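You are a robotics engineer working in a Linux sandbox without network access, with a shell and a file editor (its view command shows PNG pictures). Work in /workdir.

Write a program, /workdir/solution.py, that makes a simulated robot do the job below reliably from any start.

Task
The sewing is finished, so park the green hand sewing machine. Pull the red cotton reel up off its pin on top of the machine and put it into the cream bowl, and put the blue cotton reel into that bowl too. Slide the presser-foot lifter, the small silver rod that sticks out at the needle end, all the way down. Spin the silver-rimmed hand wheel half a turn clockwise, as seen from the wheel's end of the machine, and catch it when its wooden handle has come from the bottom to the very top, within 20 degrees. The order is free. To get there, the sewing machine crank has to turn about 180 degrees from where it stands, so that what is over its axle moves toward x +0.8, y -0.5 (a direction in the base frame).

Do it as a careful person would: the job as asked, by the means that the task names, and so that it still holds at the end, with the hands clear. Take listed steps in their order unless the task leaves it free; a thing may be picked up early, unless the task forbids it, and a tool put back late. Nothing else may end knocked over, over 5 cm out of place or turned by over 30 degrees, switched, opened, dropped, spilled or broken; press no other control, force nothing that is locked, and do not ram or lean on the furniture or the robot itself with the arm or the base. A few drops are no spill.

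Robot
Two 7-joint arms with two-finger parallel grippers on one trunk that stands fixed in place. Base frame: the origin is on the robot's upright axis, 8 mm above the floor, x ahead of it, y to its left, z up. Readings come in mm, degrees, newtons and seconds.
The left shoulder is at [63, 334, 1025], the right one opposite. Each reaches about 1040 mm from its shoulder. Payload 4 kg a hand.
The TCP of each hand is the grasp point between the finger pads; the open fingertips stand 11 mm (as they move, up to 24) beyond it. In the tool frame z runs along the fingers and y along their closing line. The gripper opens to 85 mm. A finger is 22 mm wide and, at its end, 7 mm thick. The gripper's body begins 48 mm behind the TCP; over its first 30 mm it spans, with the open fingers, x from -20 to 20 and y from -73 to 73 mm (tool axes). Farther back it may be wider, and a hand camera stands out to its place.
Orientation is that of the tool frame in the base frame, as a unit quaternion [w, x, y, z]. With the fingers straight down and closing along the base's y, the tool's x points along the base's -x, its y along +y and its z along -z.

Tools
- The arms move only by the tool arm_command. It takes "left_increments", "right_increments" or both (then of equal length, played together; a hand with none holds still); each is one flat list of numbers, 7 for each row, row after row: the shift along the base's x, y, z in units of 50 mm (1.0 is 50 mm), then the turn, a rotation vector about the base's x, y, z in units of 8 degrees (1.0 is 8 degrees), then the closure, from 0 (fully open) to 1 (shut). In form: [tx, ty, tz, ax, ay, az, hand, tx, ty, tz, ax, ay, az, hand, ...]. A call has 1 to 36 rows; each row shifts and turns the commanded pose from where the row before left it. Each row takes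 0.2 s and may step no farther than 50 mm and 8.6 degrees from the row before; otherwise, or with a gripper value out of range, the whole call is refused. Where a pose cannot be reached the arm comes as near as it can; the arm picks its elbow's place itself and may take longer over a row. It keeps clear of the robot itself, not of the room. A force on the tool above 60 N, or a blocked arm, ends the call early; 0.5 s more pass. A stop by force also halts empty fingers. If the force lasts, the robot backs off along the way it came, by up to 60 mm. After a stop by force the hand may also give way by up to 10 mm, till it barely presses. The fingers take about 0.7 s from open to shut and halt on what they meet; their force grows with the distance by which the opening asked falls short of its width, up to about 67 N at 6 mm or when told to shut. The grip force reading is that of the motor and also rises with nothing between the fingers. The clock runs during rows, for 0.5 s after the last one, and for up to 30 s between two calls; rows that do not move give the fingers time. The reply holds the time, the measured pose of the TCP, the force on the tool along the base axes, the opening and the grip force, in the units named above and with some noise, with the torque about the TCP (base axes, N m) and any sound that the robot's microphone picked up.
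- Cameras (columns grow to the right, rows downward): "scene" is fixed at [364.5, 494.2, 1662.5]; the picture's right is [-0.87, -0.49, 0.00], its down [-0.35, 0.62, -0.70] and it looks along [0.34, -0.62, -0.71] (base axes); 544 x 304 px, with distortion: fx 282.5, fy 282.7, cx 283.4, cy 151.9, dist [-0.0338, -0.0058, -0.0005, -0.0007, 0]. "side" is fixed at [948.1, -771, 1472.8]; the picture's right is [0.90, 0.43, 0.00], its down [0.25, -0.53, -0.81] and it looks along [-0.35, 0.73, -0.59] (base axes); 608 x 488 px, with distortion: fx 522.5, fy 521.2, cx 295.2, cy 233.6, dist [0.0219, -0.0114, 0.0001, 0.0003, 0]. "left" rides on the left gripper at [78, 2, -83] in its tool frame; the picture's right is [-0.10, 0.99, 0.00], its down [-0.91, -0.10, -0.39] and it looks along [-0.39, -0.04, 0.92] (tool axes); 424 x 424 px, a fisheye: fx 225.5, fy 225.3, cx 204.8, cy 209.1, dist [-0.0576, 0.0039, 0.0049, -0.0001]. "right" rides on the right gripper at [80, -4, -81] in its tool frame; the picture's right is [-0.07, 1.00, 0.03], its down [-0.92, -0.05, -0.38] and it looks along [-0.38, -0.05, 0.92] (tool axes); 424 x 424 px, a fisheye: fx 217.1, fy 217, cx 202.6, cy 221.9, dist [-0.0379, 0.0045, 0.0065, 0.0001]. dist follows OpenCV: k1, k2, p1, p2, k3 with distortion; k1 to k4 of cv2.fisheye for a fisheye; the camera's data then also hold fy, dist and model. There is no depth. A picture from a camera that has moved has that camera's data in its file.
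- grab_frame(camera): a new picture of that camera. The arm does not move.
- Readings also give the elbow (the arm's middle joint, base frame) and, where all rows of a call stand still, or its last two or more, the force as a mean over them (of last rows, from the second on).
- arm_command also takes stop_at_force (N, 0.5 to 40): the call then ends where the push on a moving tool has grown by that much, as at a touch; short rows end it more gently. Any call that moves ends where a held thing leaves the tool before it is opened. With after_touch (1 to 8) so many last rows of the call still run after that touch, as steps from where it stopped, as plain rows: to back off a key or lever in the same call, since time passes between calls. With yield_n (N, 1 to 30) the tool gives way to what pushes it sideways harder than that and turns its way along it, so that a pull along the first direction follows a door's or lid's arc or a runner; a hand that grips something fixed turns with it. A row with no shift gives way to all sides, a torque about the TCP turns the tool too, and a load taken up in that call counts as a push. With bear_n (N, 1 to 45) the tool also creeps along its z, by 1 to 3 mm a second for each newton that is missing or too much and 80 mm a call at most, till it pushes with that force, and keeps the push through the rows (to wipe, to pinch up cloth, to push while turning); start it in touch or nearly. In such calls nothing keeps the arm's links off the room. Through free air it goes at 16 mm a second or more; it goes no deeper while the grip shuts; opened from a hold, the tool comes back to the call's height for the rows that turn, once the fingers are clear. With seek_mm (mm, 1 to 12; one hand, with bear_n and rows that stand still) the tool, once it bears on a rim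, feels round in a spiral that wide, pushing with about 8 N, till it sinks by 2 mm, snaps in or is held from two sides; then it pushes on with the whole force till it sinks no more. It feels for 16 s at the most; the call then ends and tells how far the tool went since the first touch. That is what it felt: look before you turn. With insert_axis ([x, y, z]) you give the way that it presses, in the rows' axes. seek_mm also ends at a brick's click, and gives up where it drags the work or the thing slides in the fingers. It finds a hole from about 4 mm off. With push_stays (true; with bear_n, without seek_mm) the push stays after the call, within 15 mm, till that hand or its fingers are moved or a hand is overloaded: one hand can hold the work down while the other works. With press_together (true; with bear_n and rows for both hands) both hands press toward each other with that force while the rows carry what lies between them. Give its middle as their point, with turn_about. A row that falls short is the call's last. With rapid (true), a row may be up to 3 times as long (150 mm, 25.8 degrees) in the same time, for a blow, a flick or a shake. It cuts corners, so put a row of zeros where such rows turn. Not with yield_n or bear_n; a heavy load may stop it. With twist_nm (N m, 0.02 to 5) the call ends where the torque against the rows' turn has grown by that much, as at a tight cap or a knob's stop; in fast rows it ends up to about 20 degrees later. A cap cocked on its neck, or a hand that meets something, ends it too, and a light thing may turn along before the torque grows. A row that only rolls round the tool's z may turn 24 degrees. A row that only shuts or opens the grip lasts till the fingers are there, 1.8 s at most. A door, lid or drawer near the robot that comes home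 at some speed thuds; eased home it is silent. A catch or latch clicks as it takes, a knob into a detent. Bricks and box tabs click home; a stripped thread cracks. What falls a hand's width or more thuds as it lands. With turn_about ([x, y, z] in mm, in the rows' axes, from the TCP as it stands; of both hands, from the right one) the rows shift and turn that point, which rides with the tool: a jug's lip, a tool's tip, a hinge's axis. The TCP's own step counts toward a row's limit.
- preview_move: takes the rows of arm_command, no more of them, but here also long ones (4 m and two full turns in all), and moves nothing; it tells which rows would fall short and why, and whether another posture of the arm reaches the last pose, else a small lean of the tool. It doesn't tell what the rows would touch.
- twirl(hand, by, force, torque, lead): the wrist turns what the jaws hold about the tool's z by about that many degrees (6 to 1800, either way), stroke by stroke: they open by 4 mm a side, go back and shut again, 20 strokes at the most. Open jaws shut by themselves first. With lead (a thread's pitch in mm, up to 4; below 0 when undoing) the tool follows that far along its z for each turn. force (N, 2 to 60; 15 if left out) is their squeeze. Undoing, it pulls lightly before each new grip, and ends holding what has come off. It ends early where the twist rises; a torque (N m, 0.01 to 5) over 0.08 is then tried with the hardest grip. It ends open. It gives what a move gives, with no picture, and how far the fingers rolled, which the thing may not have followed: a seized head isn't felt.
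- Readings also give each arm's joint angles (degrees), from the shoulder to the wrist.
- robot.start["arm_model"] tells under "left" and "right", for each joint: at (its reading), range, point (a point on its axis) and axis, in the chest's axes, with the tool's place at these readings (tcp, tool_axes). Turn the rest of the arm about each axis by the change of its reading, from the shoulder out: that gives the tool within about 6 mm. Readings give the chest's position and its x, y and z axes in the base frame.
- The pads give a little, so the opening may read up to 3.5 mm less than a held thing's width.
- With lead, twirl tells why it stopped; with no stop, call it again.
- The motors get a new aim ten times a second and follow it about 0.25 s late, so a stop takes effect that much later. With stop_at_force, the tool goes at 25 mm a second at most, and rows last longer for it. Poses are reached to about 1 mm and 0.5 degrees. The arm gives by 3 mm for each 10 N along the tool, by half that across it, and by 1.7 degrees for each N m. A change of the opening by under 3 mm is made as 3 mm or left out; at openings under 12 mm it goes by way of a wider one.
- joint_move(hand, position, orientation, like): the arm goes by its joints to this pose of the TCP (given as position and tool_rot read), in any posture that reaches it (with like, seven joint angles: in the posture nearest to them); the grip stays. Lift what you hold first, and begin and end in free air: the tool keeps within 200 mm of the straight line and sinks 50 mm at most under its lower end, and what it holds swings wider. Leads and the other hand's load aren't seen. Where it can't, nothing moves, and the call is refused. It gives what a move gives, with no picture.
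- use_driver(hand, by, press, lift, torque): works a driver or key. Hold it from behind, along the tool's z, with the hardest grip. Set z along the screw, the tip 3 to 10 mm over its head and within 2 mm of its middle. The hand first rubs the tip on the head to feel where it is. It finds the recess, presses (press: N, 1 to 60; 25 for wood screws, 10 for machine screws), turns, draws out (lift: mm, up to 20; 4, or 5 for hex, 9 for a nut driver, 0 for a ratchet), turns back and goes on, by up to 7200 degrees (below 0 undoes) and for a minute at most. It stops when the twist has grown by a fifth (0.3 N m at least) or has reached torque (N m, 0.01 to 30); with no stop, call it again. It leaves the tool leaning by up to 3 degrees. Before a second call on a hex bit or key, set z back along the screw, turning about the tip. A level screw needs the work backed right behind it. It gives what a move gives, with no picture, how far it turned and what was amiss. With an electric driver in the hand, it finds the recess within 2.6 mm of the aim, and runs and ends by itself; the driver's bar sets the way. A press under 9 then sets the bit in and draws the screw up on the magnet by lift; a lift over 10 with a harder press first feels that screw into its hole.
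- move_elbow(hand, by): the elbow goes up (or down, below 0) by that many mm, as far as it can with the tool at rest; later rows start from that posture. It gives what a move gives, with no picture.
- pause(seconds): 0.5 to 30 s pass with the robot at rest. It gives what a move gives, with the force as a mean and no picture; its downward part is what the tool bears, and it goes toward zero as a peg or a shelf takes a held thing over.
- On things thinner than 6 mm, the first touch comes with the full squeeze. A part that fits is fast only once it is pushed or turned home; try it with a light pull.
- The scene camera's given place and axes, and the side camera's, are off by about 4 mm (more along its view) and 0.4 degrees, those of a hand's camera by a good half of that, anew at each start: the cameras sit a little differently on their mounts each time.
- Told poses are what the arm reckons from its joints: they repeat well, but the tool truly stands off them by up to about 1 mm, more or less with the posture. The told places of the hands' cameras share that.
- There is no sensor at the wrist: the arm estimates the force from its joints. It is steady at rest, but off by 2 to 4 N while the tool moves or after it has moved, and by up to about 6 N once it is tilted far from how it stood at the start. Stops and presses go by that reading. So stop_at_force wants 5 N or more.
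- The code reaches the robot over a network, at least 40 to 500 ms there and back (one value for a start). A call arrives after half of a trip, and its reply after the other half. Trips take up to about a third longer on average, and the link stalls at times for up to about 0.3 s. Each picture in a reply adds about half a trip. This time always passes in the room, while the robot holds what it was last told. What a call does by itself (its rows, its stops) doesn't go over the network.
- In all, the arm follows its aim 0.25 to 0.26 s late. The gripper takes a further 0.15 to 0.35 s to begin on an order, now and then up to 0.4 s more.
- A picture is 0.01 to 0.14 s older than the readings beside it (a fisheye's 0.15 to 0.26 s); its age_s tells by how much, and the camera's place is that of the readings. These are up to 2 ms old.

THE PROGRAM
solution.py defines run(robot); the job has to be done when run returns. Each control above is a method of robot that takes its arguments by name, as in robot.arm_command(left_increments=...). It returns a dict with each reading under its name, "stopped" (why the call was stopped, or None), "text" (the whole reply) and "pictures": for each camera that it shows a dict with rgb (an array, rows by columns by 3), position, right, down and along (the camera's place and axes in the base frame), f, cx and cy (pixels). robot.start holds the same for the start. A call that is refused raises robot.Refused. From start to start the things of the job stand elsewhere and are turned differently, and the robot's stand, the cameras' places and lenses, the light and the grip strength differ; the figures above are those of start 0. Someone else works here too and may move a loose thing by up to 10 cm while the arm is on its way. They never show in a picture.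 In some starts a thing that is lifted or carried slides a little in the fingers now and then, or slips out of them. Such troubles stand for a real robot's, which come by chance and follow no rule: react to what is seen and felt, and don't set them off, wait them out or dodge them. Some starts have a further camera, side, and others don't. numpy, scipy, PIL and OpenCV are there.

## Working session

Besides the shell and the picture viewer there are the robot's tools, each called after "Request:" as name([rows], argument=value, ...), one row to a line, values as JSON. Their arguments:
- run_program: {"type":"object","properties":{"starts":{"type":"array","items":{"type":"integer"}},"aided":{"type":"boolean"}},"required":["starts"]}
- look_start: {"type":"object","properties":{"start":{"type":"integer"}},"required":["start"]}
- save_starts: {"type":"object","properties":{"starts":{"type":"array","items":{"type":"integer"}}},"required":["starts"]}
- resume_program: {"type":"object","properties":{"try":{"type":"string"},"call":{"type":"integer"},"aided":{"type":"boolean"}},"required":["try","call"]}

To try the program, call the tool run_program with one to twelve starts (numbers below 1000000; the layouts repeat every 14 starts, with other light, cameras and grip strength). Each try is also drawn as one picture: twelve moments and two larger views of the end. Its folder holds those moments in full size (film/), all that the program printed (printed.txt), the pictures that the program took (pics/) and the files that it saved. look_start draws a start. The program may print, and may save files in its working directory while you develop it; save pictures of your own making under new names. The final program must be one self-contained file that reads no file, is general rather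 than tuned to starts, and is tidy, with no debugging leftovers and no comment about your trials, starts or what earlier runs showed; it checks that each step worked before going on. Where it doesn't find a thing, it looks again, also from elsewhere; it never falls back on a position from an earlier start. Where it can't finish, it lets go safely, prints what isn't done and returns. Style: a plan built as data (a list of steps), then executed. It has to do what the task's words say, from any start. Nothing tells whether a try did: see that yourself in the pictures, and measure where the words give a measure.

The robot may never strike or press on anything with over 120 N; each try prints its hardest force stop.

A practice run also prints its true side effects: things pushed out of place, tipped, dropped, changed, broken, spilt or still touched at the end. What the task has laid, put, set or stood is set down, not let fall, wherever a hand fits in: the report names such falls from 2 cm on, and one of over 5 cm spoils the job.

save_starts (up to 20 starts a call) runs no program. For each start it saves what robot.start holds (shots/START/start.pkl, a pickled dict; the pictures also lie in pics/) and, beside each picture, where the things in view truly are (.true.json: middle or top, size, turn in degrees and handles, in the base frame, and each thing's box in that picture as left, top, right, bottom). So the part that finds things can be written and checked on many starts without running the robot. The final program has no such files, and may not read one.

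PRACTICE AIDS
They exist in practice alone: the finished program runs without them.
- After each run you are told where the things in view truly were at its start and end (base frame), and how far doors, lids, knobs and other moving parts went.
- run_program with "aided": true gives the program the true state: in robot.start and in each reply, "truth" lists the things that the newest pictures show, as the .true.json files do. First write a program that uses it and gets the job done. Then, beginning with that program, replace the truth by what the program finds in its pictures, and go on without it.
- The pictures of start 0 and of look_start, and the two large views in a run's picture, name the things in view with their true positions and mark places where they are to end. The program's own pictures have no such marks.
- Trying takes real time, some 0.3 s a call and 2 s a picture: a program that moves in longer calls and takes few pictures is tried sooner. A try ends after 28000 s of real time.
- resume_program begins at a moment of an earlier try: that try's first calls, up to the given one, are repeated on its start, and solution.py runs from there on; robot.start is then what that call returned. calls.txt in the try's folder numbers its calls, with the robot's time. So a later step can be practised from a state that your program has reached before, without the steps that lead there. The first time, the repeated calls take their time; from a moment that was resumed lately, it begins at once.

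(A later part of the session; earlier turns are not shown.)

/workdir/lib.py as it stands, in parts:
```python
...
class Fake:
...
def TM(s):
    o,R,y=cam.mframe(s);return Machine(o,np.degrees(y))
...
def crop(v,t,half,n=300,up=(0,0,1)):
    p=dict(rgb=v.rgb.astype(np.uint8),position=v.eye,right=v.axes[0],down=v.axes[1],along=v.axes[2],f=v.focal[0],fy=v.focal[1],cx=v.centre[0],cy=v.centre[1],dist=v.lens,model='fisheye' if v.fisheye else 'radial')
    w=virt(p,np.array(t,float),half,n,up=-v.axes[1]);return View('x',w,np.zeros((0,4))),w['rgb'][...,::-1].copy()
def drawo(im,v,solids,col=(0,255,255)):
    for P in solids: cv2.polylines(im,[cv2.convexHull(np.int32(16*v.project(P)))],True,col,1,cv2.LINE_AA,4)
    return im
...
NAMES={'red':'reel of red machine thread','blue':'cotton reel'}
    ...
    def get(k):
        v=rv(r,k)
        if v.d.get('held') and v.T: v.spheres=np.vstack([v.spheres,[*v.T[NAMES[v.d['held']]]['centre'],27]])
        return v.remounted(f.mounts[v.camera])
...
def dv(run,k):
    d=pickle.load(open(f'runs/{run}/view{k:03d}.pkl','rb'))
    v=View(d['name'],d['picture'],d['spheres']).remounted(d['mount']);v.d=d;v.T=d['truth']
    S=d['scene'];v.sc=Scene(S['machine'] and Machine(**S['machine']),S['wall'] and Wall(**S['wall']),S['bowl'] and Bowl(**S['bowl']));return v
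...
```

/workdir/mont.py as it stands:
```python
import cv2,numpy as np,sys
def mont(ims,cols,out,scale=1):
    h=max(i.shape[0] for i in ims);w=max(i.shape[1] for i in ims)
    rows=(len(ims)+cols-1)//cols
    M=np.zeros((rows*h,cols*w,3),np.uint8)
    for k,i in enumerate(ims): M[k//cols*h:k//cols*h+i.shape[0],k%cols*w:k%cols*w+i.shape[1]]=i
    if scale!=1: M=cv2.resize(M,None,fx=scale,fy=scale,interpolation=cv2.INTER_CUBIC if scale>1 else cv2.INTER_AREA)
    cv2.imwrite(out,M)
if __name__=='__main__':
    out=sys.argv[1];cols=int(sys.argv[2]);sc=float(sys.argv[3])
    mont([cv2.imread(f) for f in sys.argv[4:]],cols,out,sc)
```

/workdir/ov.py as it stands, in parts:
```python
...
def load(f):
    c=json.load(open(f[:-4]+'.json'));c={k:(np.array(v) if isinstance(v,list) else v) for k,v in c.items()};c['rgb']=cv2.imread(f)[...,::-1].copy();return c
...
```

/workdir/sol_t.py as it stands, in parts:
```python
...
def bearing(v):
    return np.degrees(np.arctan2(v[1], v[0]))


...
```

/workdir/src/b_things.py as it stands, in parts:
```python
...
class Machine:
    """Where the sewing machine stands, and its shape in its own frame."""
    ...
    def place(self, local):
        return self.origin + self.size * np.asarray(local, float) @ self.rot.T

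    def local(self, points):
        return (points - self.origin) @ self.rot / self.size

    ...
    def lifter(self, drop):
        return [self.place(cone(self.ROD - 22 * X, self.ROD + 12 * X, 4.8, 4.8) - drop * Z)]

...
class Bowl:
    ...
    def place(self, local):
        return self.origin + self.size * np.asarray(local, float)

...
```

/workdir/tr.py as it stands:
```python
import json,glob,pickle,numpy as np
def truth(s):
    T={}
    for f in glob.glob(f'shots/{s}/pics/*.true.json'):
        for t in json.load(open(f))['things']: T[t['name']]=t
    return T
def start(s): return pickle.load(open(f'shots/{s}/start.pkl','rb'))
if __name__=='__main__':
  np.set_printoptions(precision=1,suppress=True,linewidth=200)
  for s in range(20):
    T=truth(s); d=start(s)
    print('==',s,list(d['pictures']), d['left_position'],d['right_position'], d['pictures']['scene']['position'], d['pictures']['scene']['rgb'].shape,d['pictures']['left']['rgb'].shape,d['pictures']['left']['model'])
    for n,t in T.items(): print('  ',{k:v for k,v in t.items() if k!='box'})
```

Request:
run_program(starts=[0,2,5,7,10,13], aided=true)

```text
start 0: the program ran to its end; ended at 980 s after 439 calls; force stops 0; side effects: none; picture: runs/011_start0/film.png
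truly, at the start (base frame, mm): reel of red machine thread middle [772.0, -255.0, 1005.0], turned -30.0 degrees; sugar basin middle [658.0, 193.0, 777.0], turned -152.0 degrees; cotton reel middle [640.0, -54.0, 772.0], turned -18.0 degrees; presser foot lifter middle [906.0, -71.0, 873.0], slid to 0.2 (shut 0.0, open 27.0); sewing machine crank middle [696.0, -374.0, 950.0], turned to 0.0 degrees (shut 0.0, open 360.0)
truly, at the end (base frame, mm): reel of red machine thread middle [663.0, 210.0, 773.0], turned 96.0 degrees; sugar basin middle [666.0, 193.0, 777.0], turned -152.0 degrees; cotton reel middle [667.0, 180.0, 771.0], turned 92.0 degrees; presser foot lifter middle [906.0, -71.0, 854.0], slid to 19.4 (shut 0.0, open 27.0); sewing machine crank middle [696.0, -374.0, 963.0], turned to 179.2 degrees (shut 0.0, open 360.0)
truly, parts that move: presser foot lifter slides from 0 (shut) to 27 (open) mm: 0.2 at the start, -0 to 27 on the way, 19.4 at the end; sewing machine crank turns from 0 (shut) to 360 (open) degrees: 0 at the start, 0 to 179.2 on the way, 179.2 at the end; needle bar slides from 0 (shut) to 30 (open) mm: 2 at the start, 2 to 27.7 on the way, 27.7 at the end; sewing table scrap drawer slides from 0 (shut) to 352 (open) mm: 52.6 at the start, 52.6 to 52.6 on the way, 52.6 at the end; sewing table button drawer slides from 0 (shut) to 352 (open) mm: 0 at the start, 0 to 0 on the way, 0 at the end; sewing table thread drawer slides from 0 (shut) to 352 (open) mm: 54.8 at the start, 54.8 to 54.8 on the way, 54.8 at the end
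FAULT drop red at [110.2 132.2 271.9]
put the red reel into the bowl: FAULT the held thing left the tool
put the red reel into the bowl: the red reel does not stay in one place
put the red reel into the bowl: the red reel does not stay in one place
put the red reel into the bowl: the red reel does not stay in one place
put the red reel into the bowl: the red reel does not stay in one place
FAULT drop blue at [181.9 262.8 133.3]
put the blue reel into the bowl: FAULT the held thing left the tool
Not done: put the red reel into the bowl
cpu 207

start 2: the program ran to its end; ended at 1371 s after 647 calls; force stops 0; side effects: reel was dropped, not set down; cotton reel was let fall 11 cm into its place; picture: runs/011_start2/film.png
truly, at the start (base frame, mm): reel of red machine thread middle [886.0, 340.0, 1007.0], turned -61.0 degrees; sugar basin middle [568.0, 484.0, 779.0], turned 57.0 degrees; cotton reel middle [656.0, 376.0, 774.0], turned 40.0 degrees; presser foot lifter middle [827.0, 560.0, 875.0], slid to 0.2 (shut 0.0, open 27.0); sewing machine crank middle [931.0, 206.0, 952.0], turned to 0.0 degrees (shut 0.0, open 360.0)
truly, at the end (base frame, mm): reel of red machine thread middle [713.0, 408.0, 768.0], turned -56.0 degrees; sugar basin middle [568.0, 484.0, 779.0], turned 57.0 degrees; cotton reel middle [578.0, 409.0, 769.0], turned -150.0 degrees; presser foot lifter middle [827.0, 560.0, 848.0], slid to 27.0 (shut 0.0, open 27.0); sewing machine crank middle [930.0, 206.0, 964.0], turned to 178.3 degrees (shut 0.0, open 360.0)
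truly, parts that move: presser foot lifter slides from 0 (shut) to 27 (open) mm: 0.2 at the start, -0 to 27 on the way, 27 at the end; sewing machine crank turns from 0 (shut) to 360 (open) degrees: 0 at the start, 0 to 178.3 on the way, 178.3 at the end; needle bar slides from 0 (shut) to 30 (open) mm: 2 at the start, 2 to 27.7 on the way, 27.6 at the end; sewing table thread drawer slides from 0 (shut) to 352 (open) mm: 0 at the start, 0 to 0 on the way, 0 at the end; sewing table button drawer slides from 0 (shut) to 352 (open) mm: 0 at the start, 0 to 0 on the way, 0 at the end
FAULT drop red at [136.8 144.7 242.3]
put the red reel into the bowl: FAULT the held thing left the tool
put the red reel into the bowl: the red reel does not stay in one place
put the red reel into the bowl: the red reel does not stay in one place
put the red reel into the bowl: the red reel does not stay in one place
put the red reel into the bowl: the red reel does not stay in one place
FAULT drop blue at [180.5 250.4 141.6]
put the blue reel into the bowl: FAULT the held thing left the tool
put the blue reel into the bowl: the blue reel does not stay in one place
put the blue reel into the bowl: the blue reel does not stay in one place
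put the blue reel into the bowl: no clear way to reach the blue reel
put the blue reel into the bowl: no clear way to reach the blue reel
see that the red reel is in the bowl, too: the red reel does not stay in one place
STOP 1165 stopped in row 4 (left hand): the held thing left the tool; the commanded pose is now the measured one
see that the red r

start 5: the program ran to its end; ended at 775 s after 357 calls; force stops 0; side effects: reel on the floor; picture: runs/011_start5/film.png
truly, at the start (base frame, mm): reel of red machine thread middle [735.0, -638.0, 1019.0], turned 89.0 degrees; sugar basin middle [794.0, -150.0, 790.0], turned 28.0 degrees; cotton reel middle [539.0, -387.0, 786.0], turned 13.0 degrees; presser foot lifter middle [869.0, -454.0, 887.0], slid to 0.2 (shut 0.0, open 27.0); sewing machine crank middle [659.0, -757.0, 963.0], turned to 0.0 degrees (shut 0.0, open 360.0)
truly, at the end (base frame, mm): reel of red machine thread middle [802.0, -146.0, 784.0], turned 15.0 degrees; sugar basin middle [794.0, -150.0, 790.0], turned 28.0 degrees; presser foot lifter middle [869.0, -454.0, 860.0], slid to 27.0 (shut 0.0, open 27.0); sewing machine crank middle [659.0, -757.0, 976.0], turned to 181.0 degrees (shut 0.0, open 360.0)
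truly, parts that move: presser foot lifter slides from 0 (shut) to 27 (open) mm: 0.2 at the start, -0 to 27 on the way, 27 at the end; sewing machine crank turns from 0 (shut) to 360 (open) degrees: 0 at the start, 0 to 181 on the way, 181 at the end; needle bar slides from 0 (shut) to 30 (open) mm: 2 at the start, 2 to 27.7 on the way, 27.7 at the end; sewing table scrap drawer slides from 0 (shut) to 352 (open) mm: 0 at the start, 0 to 0 on the way, 0 at the end; sewing table button drawer slides from 0 (shut) to 352 (open) mm: 48.3 at the start, 48.3 to 48.3 on the way, 48.3 at the end; sewing table thread drawer slides from 0 (shut) to 352 (open) mm: 0 at the start, 0 to 0 on the way, 0 at the end
FAULT drop red at [322.1 184.5 197.3]
put the red reel into the bowl: FAULT the held thing left the tool
put the red reel into the bowl: the red reel does not stay in one place
FAULT drop blue at [286.6 263.1 155.1]
put the blue reel into the bowl: FAULT the held thing left the tool
put the blue reel into the bowl: no clear way to reach the blue reel
put the blue reel into the bowl: no clear way to reach the blue reel
put the blue reel into the bowl: no clear way to reach the blue reel
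put the blue reel into the bowl: no clear way to reach the blue reel
Not done: put the blue reel into the bowl
cpu 168

start 7: the program ran to its end; ended at 759 s after 304 calls; force stops 0; side effects: none; picture: runs/011_start7/film.png
truly, at the start (base frame, mm): reel of red machine thread middle [904.0, 154.0, 1010.0], turned -129.0 degrees; sugar basin middle [605.0, 402.0, 782.0], turned -43.0 degrees; cotton reel middle [681.0, 190.0, 777.0], turned 60.0 degrees; presser foot lifter middle [842.0, 374.0, 878.0], slid to 0.2 (shut 0.0, open 27.0); sewing machine crank middle [949.0, 21.0, 955.0], turned to 0.0 degrees (shut 0.0, open 360.0)
truly, at the end (base frame, mm): reel of red machine thread middle [623.0, 404.0, 779.0], turned -55.0 degrees; sugar basin middle [609.0, 403.0, 782.0], turned -43.0 degrees; cotton reel middle [592.0, 402.0, 791.0], turned 61.0 degrees; presser foot lifter middle [842.0, 374.0, 851.0], slid to 27.0 (shut 0.0, open 27.0); sewing machine crank middle [949.0, 21.0, 968.0], turned to 176.4 degrees (shut 0.0, open 360.0)
truly, parts that move: presser foot lifter slides from 0 (shut) to 27 (open) mm: 0.2 at the start, 0.2 to 27 on the way, 27 at the end; sewing machine crank turns from 0 (shut) to 360 (open) degrees: 0 at the start, -0.2 to 176.5 on the way, 176.4 at the end; needle bar slides from 0 (shut) to 30 (open) mm: 2 at the start, 2 to 27.8 on the way, 27.5 at the end; sewing table scrap drawer slides from 0 (shut) to 352 (open) mm: 69.6 at the start, 69.6 to 69.6 on the way, 69.6 at the end; sewing table button drawer slides from 0 (shut) to 352 (open) mm: 0 at the start, 0 to 0 on the way, 0 at the end; sewing table thread drawer slides from 0 (shut) to 352 (open) mm: 0 at the start, 0 to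 0 on the way, 0 at the end
FAULT drop red at [124.6  81.  276. ]
put the red reel into the bowl: FAULT the held thing left the tool
put the red reel into the bowl: the red reel does not stay in one place
FAULT drop blue at [226.6 221.9 150.9]
put the blue reel into the bowl: FAULT the held thing left the tool
The sewing machine is parked.
cpu 100

start 10: the program ran to its end; ended at 412 s after 204 calls; force stops 0; side effects: none; picture: runs/011_start10/film.png
truly, at the start (base frame, mm): reel of red machine thread middle [283.0, -767.0, 1017.0], turned 13.0 degrees; sugar basin middle [531.0, -397.0, 788.0], turned -110.0 degrees; cotton reel middle [310.0, -463.0, 784.0], turned -60.0 degrees; presser foot lifter middle [508.0, -729.0, 884.0], slid to 0.2 (shut 0.0, open 27.0); sewing machine crank middle [146.0, -799.0, 961.0], turned to 0.0 degrees (shut 0.0, open 360.0); hand sewing machine middle [341.0, -754.0, 904.0], turned -167.0 degrees; needle bar middle [484.0, -713.0, 873.0], slid to 2.0 (shut 0.0, open 30.0)
truly, at the end (base frame, mm): reel of red machine thread middle [540.0, -403.0, 785.0], turned 46.0 degrees; sugar basin middle [530.0, -394.0, 788.0], turned -110.0 degrees; cotton reel middle [515.0, -384.0, 795.0], turned -105.0 degrees; presser foot lifter middle [508.0, -729.0, 858.0], slid to 27.0 (shut 0.0, open 27.0); sewing machine crank middle [146.0, -798.0, 974.0], turned to 179.0 degrees (shut 0.0, open 360.0)
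truly, parts that move: presser foot lifter slides from 0 (shut) to 27 (open) mm: 0.2 at the start, 0.1 to 27 on the way, 27 at the end; sewing machine crank turns from 0 (shut) to 360 (open) degrees: 0 at the start, -0.7 to 179 on the way, 179 at the end; needle bar slides from 0 (shut) to 30 (open) mm: 2 at the start, 2 to 27.6 on the way, 27.6 at the end; sewing table scrap drawer slides from 0 (shut) to 352 (open) mm: 0 at the start, 0 to 0 on the way, 0 at the end; sewing table button drawer slides from 0 (shut) to 352 (open) mm: 0 at the start, 0 to 0 on the way, 0 at the end; sewing table thread drawer slides from 0 (shut) to 352 (open) mm: 32.2 at the start, 32.2 to 32.2 on the way, 32.2 at the end
FAULT drop red at [ 78.8  77.7 299.6]
put the red reel into the bowl: FAULT the held thing left the tool
FAULT drop blue at [218.6 313.9 153.5]
put the blue reel into the bowl: FAULT the held thing left the tool
The sewing machine is parked.
cpu 60

start 13: the program ran to its end; ended at 1117 s after 449 calls; force stops 0; side effects: machine reel on the floor; picture: runs/011_start13/film.png
truly, at the start (base frame, mm): reel of red machine thread middle [522.0, 709.0, 1014.0], turned 41.0 degrees; sugar basin middle [103.0, 594.0, 785.0], turned -85.0 degrees; cotton reel middle [328.0, 609.0, 781.0], turned 75.0 degrees; presser foot lifter middle [344.0, 851.0, 881.0], slid to 0.2 (shut 0.0, open 27.0); sewing machine crank middle [636.0, 627.0, 958.0], turned to 0.0 degrees (shut 0.0, open 360.0)
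truly, at the end (base frame, mm): sugar basin middle [103.0, 594.0, 785.0], turned -85.0 degrees; cotton reel middle [106.0, 603.0, 785.0], turned 118.0 degrees; presser foot lifter middle [344.0, 851.0, 855.0], slid to 27.0 (shut 0.0, open 27.0); sewing machine crank middle [636.0, 627.0, 971.0], turned to 179.0 degrees (shut 0.0, open 360.0)
truly, parts that move: presser foot lifter slides from 0 (shut) to 27 (open) mm: 0.2 at the start, 0 to 27 on the way, 27 at the end; sewing machine crank turns from 0 (shut) to 360 (open) degrees: 0 at the start, -0.3 to 179 on the way, 179 at the end; needle bar slides from 0 (shut) to 30 (open) mm: 2 at the start, 2 to 27.7 on the way, 27.7 at the end; sewing table scrap drawer slides from 0 (shut) to 352 (open) mm: 0 at the start, 0 to 0 on the way, 0 at the end; sewing table button drawer slides from 0 (shut) to 352 (open) mm: 0 at the start, 0 to 0 on the way, 0 at the end; sewing table thread drawer slides from 0 (shut) to 352 (open) mm: 28.5 at the start, 28.5 to 28.5 on the way, 28.5 at the end
FAULT drop red at [148.7 183.7 243.5]
put the red reel into the bowl: FAULT the held thing left the tool
put the red reel into the bowl: the red reel is not to be seen
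put the red reel into the bowl: the red reel is not to be seen
put the red reel into the bowl: the red reel is not to be seen
put the red reel into the bowl: the red reel is not to be seen
FAULT drop blue at [129.8 216.9 137.6]
put the blue reel into the bowl: FAULT the held thing left the tool
see that the red reel is in the bowl, too: the red reel is not to be seen
see that the red reel is in the bowl, too: the red reel is not to be seen
Not done: put the red reel into the bowl; see that the red reel is in the bowl, too
cpu 161
```

```bash
cd /workdir; grep -A16 -m1 find_lifter_drop runs/011_start0/log.txt | cut -c1-130; cat > t12.py <<'EOF'
from lib import *
import re,sys
for r in sys.argv[2:]:
    k=0;n=0;print(r)
    for l in open(f'runs/{r}/log.txt'):
        if l.startswith('       pic'): k=int(l.split()[1]);w=l.split("'")[-2]
        if 'find_reel' in l and w=='reach_for' and k>6:
            c=l.split()[1];d=pickle.load(open(f'runs/{r}/view{k:03d}.pkl','rb'));t=d['truth'][NAMES[c]]
            if t['tilt']<20: continue
            n+=1
            if n>int(sys.argv[1]): continue
            g=re.findall(r'\[([^\]]*)\]',l);e=[np.array(x.split(','),float) for x in g]
            print(' ',k,c,t['centre'],t['yaw'],'err',e[0]-t['centre'] if e else None,'az',e and int(bearing(e[1])%180),l.split()[-3])
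EOF
python t12.py 9 011_start0 011_start2 011_start5 011_start7
```

```text
        find_lifter_drop   None score 0.51 cpu 0.0
  857.5 arm l [251.2  57.7 183.6] F [ 3.6 -0.6  2. ] w 46.5 q [  32   58   26   73 -127   30   26]
  861.4 arm l [250.8 -10.7 152.3] F [ 1.  -2.1  1.7] w 46.5 q [  28   68   22   52 -113   22   11]
  863.6 arm l [250.9 -10.2 149.7] F [0.9 1.2 1.4] w 9.7 q [  28   68   22   52 -113   22   10]
  867.3 arm l [250.9 -10.1 127.8] F [0.6 7.3 2.9] w 9.7 q [  28   70   22   53 -120   23   17]
  868.6 arm l [250.9 -10.2 122.8] F [0.7 6.3 3.7] w 9.7 q [  28   71   22   53 -122   23   18]
  869.9 arm l [250.9 -10.2 122.5] F [0.9 7.1 7.5] w 9.7 q [  28   71   23   53 -122   23   19]
  871.5 arm l [250.9 -10.2 123.8] F [2.  4.  1.9] w 9.7 q [  28   71   22   52 -121   23   18]
  874.7 arm l [251.2  -9.4 125.9] F [ 4.  -0.7  0.6] w 46.0 q [  28   70   22   52 -118   22   15]
  878.2 arm l [249.9  57.6 184.9] F [ 2.8 -1.5  1.5] w 46.0 q [  31   58   25   73 -128   29   28]
  879.9 arm l [250.   57.5 184.7] F [ 2.7 -1.5  1.6] w 85.1 q [  31   58   25   73 -128   29   28]
       pic 95 left ['carry_out', 'attempt', 'lower_lifter']
        find_lifter_drop   21.0 score 0.9 cpu 0.0
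  884.8 arm l [231.  166.2 410.8] F [ 2.6 -1.5  1.3] w 85.1 q [ 33  28  24  84 -83  24  -9]
  890.1 joi l [274.5 664.  430.3] F [-1.   0.1 -0.9] w 85.1 q [ 8 -1  9 83  0 98  1]
  893.5 joi r [-135.9  278.4  407.1] F [-1.1 -1.5 -1.4] w 84.9 q [ 18 -10  -2 106  10  49 -17]
       pic 96 right ['reach_for_handle', 'overview', 'look_at']
011_start0
  15 red [613.0, -110.0, 766.0] 113.0 err [ 2.3 -4.1  3.9] az 119 1.0
  16 red [613.0, -110.0, 766.0] 113.0 err [ 1.8 -3.7  3.9] az 126 1.0
  17 red [613.0, -110.0, 766.0] 113.0 err [-0.7 -5.1  3.9] az 73 1.0
  18 red [613.0, -110.0, 766.0] 113.0 err [ 0.5 -0.9  3.9] az 66 1.0
  19 red [613.0, -110.0, 766.0] 113.0 err [ 1.1 -1.7  3.9] az 131 1.0
  20 red [613.0, -110.0, 766.0] 113.0 err [ 1.  -4.6  3.9] az 101 1.0
  29 red [613.0, -110.0, 766.0] 113.0 err [-0.4 -2.4  0.1] az 66 1.0
  30 red [613.0, -110.0, 766.0] 113.0 err [ 0.9 -4.5  0.1] az 126 1.0
  31 red [613.0, -110.0, 766.0] 113.0 err [-1.  -2.1  0.1] az 73 1.0
011_start2
  15 red [711.0, 407.0, 768.0] -86.0 err [-2.9 -1.8 -0.4] az 143 0.96
  16 red [711.0, 407.0, 768.0] -86.0 err [-0.3  0.  -0.4] az 45 1.0
  17 red [711.0, 407.0, 768.0] -86.0 err [-0.2 -0.5 -0.4] az 11 1.0
  18 red [711.0, 407.0, 768.0] -86.0 err [-1.7  0.4 -0.4] az 45 0.95
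  27 red [711.0, 407.0, 768.0] -86.0 err [ 2.1 -0.2  1.7] az 5 0.97
  28 red [711.0, 407.0, 768.0] -86.0 err [-3.9  0.   1.7] az 84 0.9
  29 red [711.0, 407.0, 768.0] -86.0 err [ 1.2 -1.6  1.7] az 163 0.93
  30 red [711.0, 407.0, 768.0] -86.0 err [-0.7 -1.5  1.7] az 143 0.92
  31 red [711.0, 407.0, 768.0] -86.0 err [-0.8 -0.9  1.7] az 135 0.98
011_start5
  15 red [743.0, -217.0, 780.0] 7.0 err [-1.2  1.5  6.6] az 5 1.0
  16 red [743.0, -217.0, 780.0] 7.0 err [-1.2  1.2  6.6] az 5 1.0
  17 red [743.0, -217.0, 780.0] 7.0 err [0.5 2.2 6.6] az 45 1.0
  18 red [743.0, -217.0, 780.0] 7.0 err [-0.4  1.6  6.6] az 5 1.0
  19 red [743.0, -217.0, 780.0] 7.0 err [-1.3  0.9  6.6] az 5 1.0
  20 red [743.0, -217.0, 780.0] 7.0 err [0.4 2.4 6.6] az 57 1.0
  29 red [743.0, -217.0, 780.0] 7.0 err [-1.2  1.6  6.4] az 11 1.0
  30 red [743.0, -217.0, 780.0] 7.0 err [-1.4  1.3  6.4] az 5 0.99
  31 red [743.0, -217.0, 780.0] 7.0 err [0.7 0.9 6.4] az 0 1.0
011_start7
  15 red [645.0, 235.0, 771.0] -91.0 err [-1.2 -2.3  1.1] az 113 1.0
  16 red [645.0, 235.0, 771.0] -91.0 err [-2.1 -3.2  1.1] az 84 1.0
  17 red [645.0, 235.0, 771.0] -91.0 err [-2.2 -2.7  1.1] az 84 1.0
  18 red [645.0, 235.0, 771.0] -91.0 err [-1.9 -0.3  1.1] az 45 1.0
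  19 red [645.0, 235.0, 771.0] -91.0 err [-2.5 -2.8  1.1] az 84 1.0
  28 red [645.0, 235.0, 771.0] -91.0 err [-0.2 -1.   2.1] az 57 1.0
  29 red [645.0, 235.0, 771.0] -91.0 err [ 0.1 -0.8  2.1] az 36 1.0
  30 red [645.0, 235.0, 771.0] -91.0 err [-2.5 -1.5  2.1] az 45 1.0
  31 red [645.0, 235.0, 771.0] -91.0 err [-2.2 -5.1  2.1] az 84 1.0
```

```bash
cd /workdir && for r in runs/01[01]_start*; do grep -A16 -m1 find_lifter_drop $r/log.txt | tr -d '[]' | awk -v r=${r#runs/} 'BEGIN{printf "%s: ",r} $2=="arm" && NR>2 && !d {printf "%.0f(%.0f) ",$6,$10; if($12>40&&NR>4){d=1; printf "q2=%s q6=%s",$15,$19}} END{print ""}'; done; cat > t8.py <<'EOF'
from lib import *
import lib
ims=[];r='011_start0'
for k in (94,95,96):
    v=dv(r,k);m=v.sc.machine;print(k,v.T['presser foot lifter'].get('handles'),{a:b for a,b in v.T['presser foot lifter'].items() if 'sl' in a or 'open' in a},TM(0).local(m.place(Machine.ROD)))
    w,im=crop(v,m.place(Machine.ROD-12*Z),70,330);drawo(im,w,m.lifter(0)+m.lifter(27));ims.append(im)
mont(ims,3,'v/a.png')
EOF
python t8.py; awk '$0 ~ /8(6[3-9]|7[0-8])\./' runs/011_start0/calls.txt | cut -c1-220 | head
```

```text
010_start14: 151(2) 149(2) 122(7) 122(10) 122(7) 122(2) q2=77 q6=36
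010_start15: 152(3) 152(3) 125(8) 125(13) 125(8) 125(3) q2=66 q6=54
010_start16: 153(2) 150(2) 125(3) 123(7) 123(12) 123(2) 123(2) q2=56 q6=38
010_start17: 152(1) 150(1) 125(6) 123(11) 123(18) 123(4) 123(2) q2=51 q6=60
010_start19: 152(-4) 149(-4) 122(-1) 122(4) 122(0) 122(-4) q2=59 q6=32
010_start23: 152(6) 151(7) 124(10) 124(14) 124(10) 120(4) q2=70 q6=33
010_start24: 152(-2) 153(-0) 127(8) 127(15) 127(7) 127(-1) q2=47 q6=53
010_start26: 150(-1) 151(-1) 124(3) 124(11) 124(5) 124(-1) q2=49 q6=55
010_start7: 152(5) 152(4) 125(9) 125(14) 125(9) 125(4) q2=54 q6=-39
011_start0: 152(2) 150(1) 128(3) 123(4) 122(8) 124(2) 126(1) q2=70 q6=22
011_start10: 153(0) 151(1) 124(5) 124(12) 124(4) 124(0) q2=47 q6=53
011_start13: 151(-1) 150(-1) 124(3) 123(9) 123(2) 119(-3) q2=51 q6=61
011_start2: 153(1) 151(0) 124(3) 124(8) 124(4) 123(0) q2=56 q6=38
011_start5: 152(0) 149(0) 121(5) 121(10) 121(6) 121(1) q2=59 q6=32
011_start7: 152(5) 153(5) 126(9) 126(14) 126(10) 126(5) q2=54 q6=-39
94 [[919.0, -53.0, 901.0]] {'shut_open': [0.0, 27.0]} [250.5 -16.6 150.5]
95 [[919.0, -53.0, 882.0]] {'shut_open': [0.0, 27.0]} [250.5 -16.6 150.5]
96 [[919.0, -53.0, 882.0]] {'shut_open': [0.0, 27.0]} [250.5 -16.6 150.5]
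389 863.6 s arm_command
390 867.3 s arm_command
391 868.6 s arm_command
392 869.9 s arm_command
393 871.5 s arm_command
394 874.7 s arm_command
395 878.2 s arm_command
```

View /workdir/v/a.png

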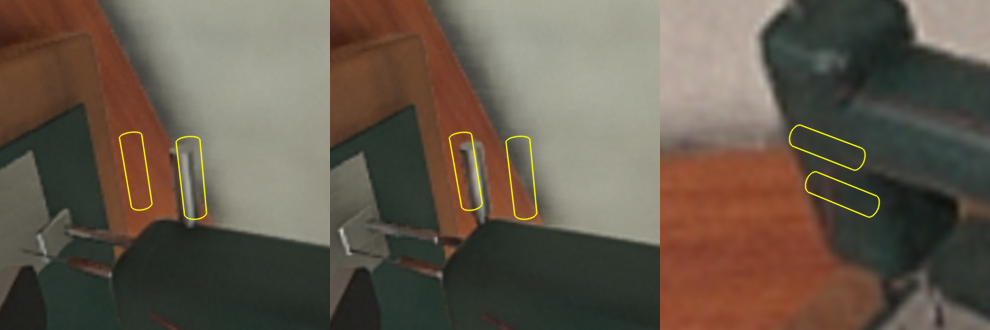

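```bash
cd /workdir && ls && wc -l src/*.py && cat build.sh && cat fault.py && cat ed.py && cat lib.py
```

```text
build.sh
cam.py
cover.py
cs.py
ds.py
ed.py
exp_base.py
fault.py
kin.py
lib.py
mf.py
mont.py
ortho.py
ov.py
pics
runs
shots
sol_t.py
solution.py
src
st.py
start0
t1.py
t10.py
t11.py
t12.py
t2.py
t3.py
t4.py
t5.py
t6.py
t7.py
t8.py
t9.py
tr.py
v
  114 src/a_geometry.py
   55 src/aided.py
  193 src/b_things.py
   84 src/c1_view.py
  115 src/c2_outline.py
   93 src/c3_machine.py
  165 src/c4_small.py
   89 src/d_arm.py
  130 src/e_plan.py
  138 src/f_body.py
  547 src/g_job.py
   60 src/h_plan.py
   48 src/spy.py
 1831 total
#!/bin/bash
cd /workdir
if [ "$1" = final ]; then cat src/[a-h]*_*.py | grep -v DBG > solution.py; else cat src/[a-h]*_*.py src/spy.py $2 > solution.py; fi
python3 -c "import solution"; wc -l solution.py


_state=dict(n=0,done=set())
def FAULT(spy,name,kw):
    job=spy.job;load=job and job.body.load
    if name!='arm_command' or not load or load.reel.colour in _state['done']: return
    if 'lower_into_bowl' not in [f.name for f in traceback.extract_stack()]: return
    key=load.hand+'_increments';rows=np.reshape(kw[key],(-1,7))
    rng=np.random.default_rng(int(abs(spy.start['left_position'][0]*10+spy.start['right_position'][1]*1000))+len(_state['done']))
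    _state['done'].add(load.reel.colour)
    n=max(1,int(len(rows)*rng.uniform(.1,.75)))
    rows=np.vstack([rows[:n],[[0]*6+[1]]*2,[[0]*6+[.5]]*4])[:36]
    spy.r.arm_command(**{key:rows.ravel().tolist()})
    rep=dict(spy.r.arm_command(**{key:[0]*6+[1]}));rep['stopped']='FAULT the held thing left the tool'
    print('FAULT drop',load.reel.colour,'at',job.scene.machine.local(np.array(rep[load.hand+'_position'])))
    return rep
def sub(f,a,b):
    f='src/'+f;s=open(f).read();assert s.count(a)==1,(f,a,s.count(a));open(f,'w').write(s.replace(a,b))
def span(f,a,b,new):
    f='src/'+f;s=open(f).read();i=s.index(a);j=s.index(b,i) if b else len(s);open(f,'w').write(s[:i]+new+s[j:])
import glob,pickle,time,os
exec(''.join(open(f).read() for f in sorted(glob.glob('src/[a-f]*_*.py'))))
import tr,cam
from mont import mont
from ov import virt
np.set_printoptions(precision=1,suppress=True,linewidth=200)
class Fake:
    def __init__(s,st): s.start=st
def start_views(s): return Body(Fake(tr.start(s))).start_views()
def true_machine(T):
    r=np.array(T['reel of red machine thread']['centre']);h=np.array(T['sewing machine crank']['handles'][0]);l=np.array(T['presser foot lifter']['handles'][0]);p=np.array(T['sewing machine crank']['pivot'])
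    yaw=bearing(l-h)+np.degrees(np.arctan2(14.4,443));R=turn(Z,yaw)
    return Machine(np.mean([r-R@[0,0,254],h-R@[-193,0,144.8],l-R@[250,-14.4,149.8],p-R@[-122,0,204.8]],0),yaw)
def TM(s):
    o,R,y=cam.mframe(s);return Machine(o,np.degrees(y))
_b={}
def rv(run,k):
    d=pickle.load(open(f'runs/{run}/view{k:03d}.pkl','rb'));s=int(run.split('start')[1].split('_')[0])
    if s%14 not in _b: _b[s%14]=Body(Fake(tr.start(s%14)))
    b=_b[s%14];b.readings=d['readings'];v=View(d['name'],d['picture'],b.spheres());v.d=d;v.T=d.get('truth');v.s=s;return v
def crop(v,t,half,n=300,up=(0,0,1)):
    p=dict(rgb=v.rgb.astype(np.uint8),position=v.eye,right=v.axes[0],down=v.axes[1],along=v.axes[2],f=v.focal[0],fy=v.focal[1],cx=v.centre[0],cy=v.centre[1],dist=v.lens,model='fisheye' if v.fisheye else 'radial')
    w=virt(p,np.array(t,float),half,n,up=-v.axes[1]);return View('x',w,np.zeros((0,4))),w['rgb'][...,::-1].copy()
def drawo(im,v,solids,col=(0,255,255)):
    for P in solids: cv2.polylines(im,[cv2.convexHull(np.int32(16*v.project(P)))],True,col,1,cv2.LINE_AA,4)
    return im
RUNS=[f'007_start{s}' for s in (0,1,3,5,9,10)]
NAMES={'red':'reel of red machine thread','blue':'cotton reel'}
def TB(T): return Bowl(at_height(T['sugar basin']['centre'],T['sugar basin']['foot_top_z'][0]))
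def survey(r,ks=(1,2)):
    vs=[rv(r,k) for k in ks];s=vs[0].s;T=TM(s);f=fit_machine(T,vs+start_views(s));sc=Scene(f.thing)
    def get(k):
        v=rv(r,k)
        if v.d.get('held') and v.T: v.spheres=np.vstack([v.spheres,[*v.T[NAMES[v.d['held']]]['centre'],27]])
        return v.remounted(f.mounts[v.camera])
    return sc,get,[v.remounted(f.mounts[v.camera]) for v in start_views(s) if v.camera not in HANDS]
DBGALL=0
def dv(run,k):
    d=pickle.load(open(f'runs/{run}/view{k:03d}.pkl','rb'))
    v=View(d['name'],d['picture'],d['spheres']).remounted(d['mount']);v.d=d;v.T=d['truth']
    S=d['scene'];v.sc=Scene(S['machine'] and Machine(**S['machine']),S['wall'] and Wall(**S['wall']),S['bowl'] and Bowl(**S['bowl']));return v
def pics(run,pat,cam=None):
    return [int(l.split()[1]) for l in open(f'runs/{run}/log.txt') if l.startswith('       pic') and pat in l and (cam is None or l.split()[2] in cam)]
def shown(v,mask=True):
    im=v.rgb.astype(np.uint8)[...,::-1].copy()
    if mask: cv2.drawContours(im,cv2.findContours(np.uint8(v.hidden),cv2.RETR_LIST,cv2.CHAIN_APPROX_NONE)[0],-1,(255,0,255),1)
    return im
```

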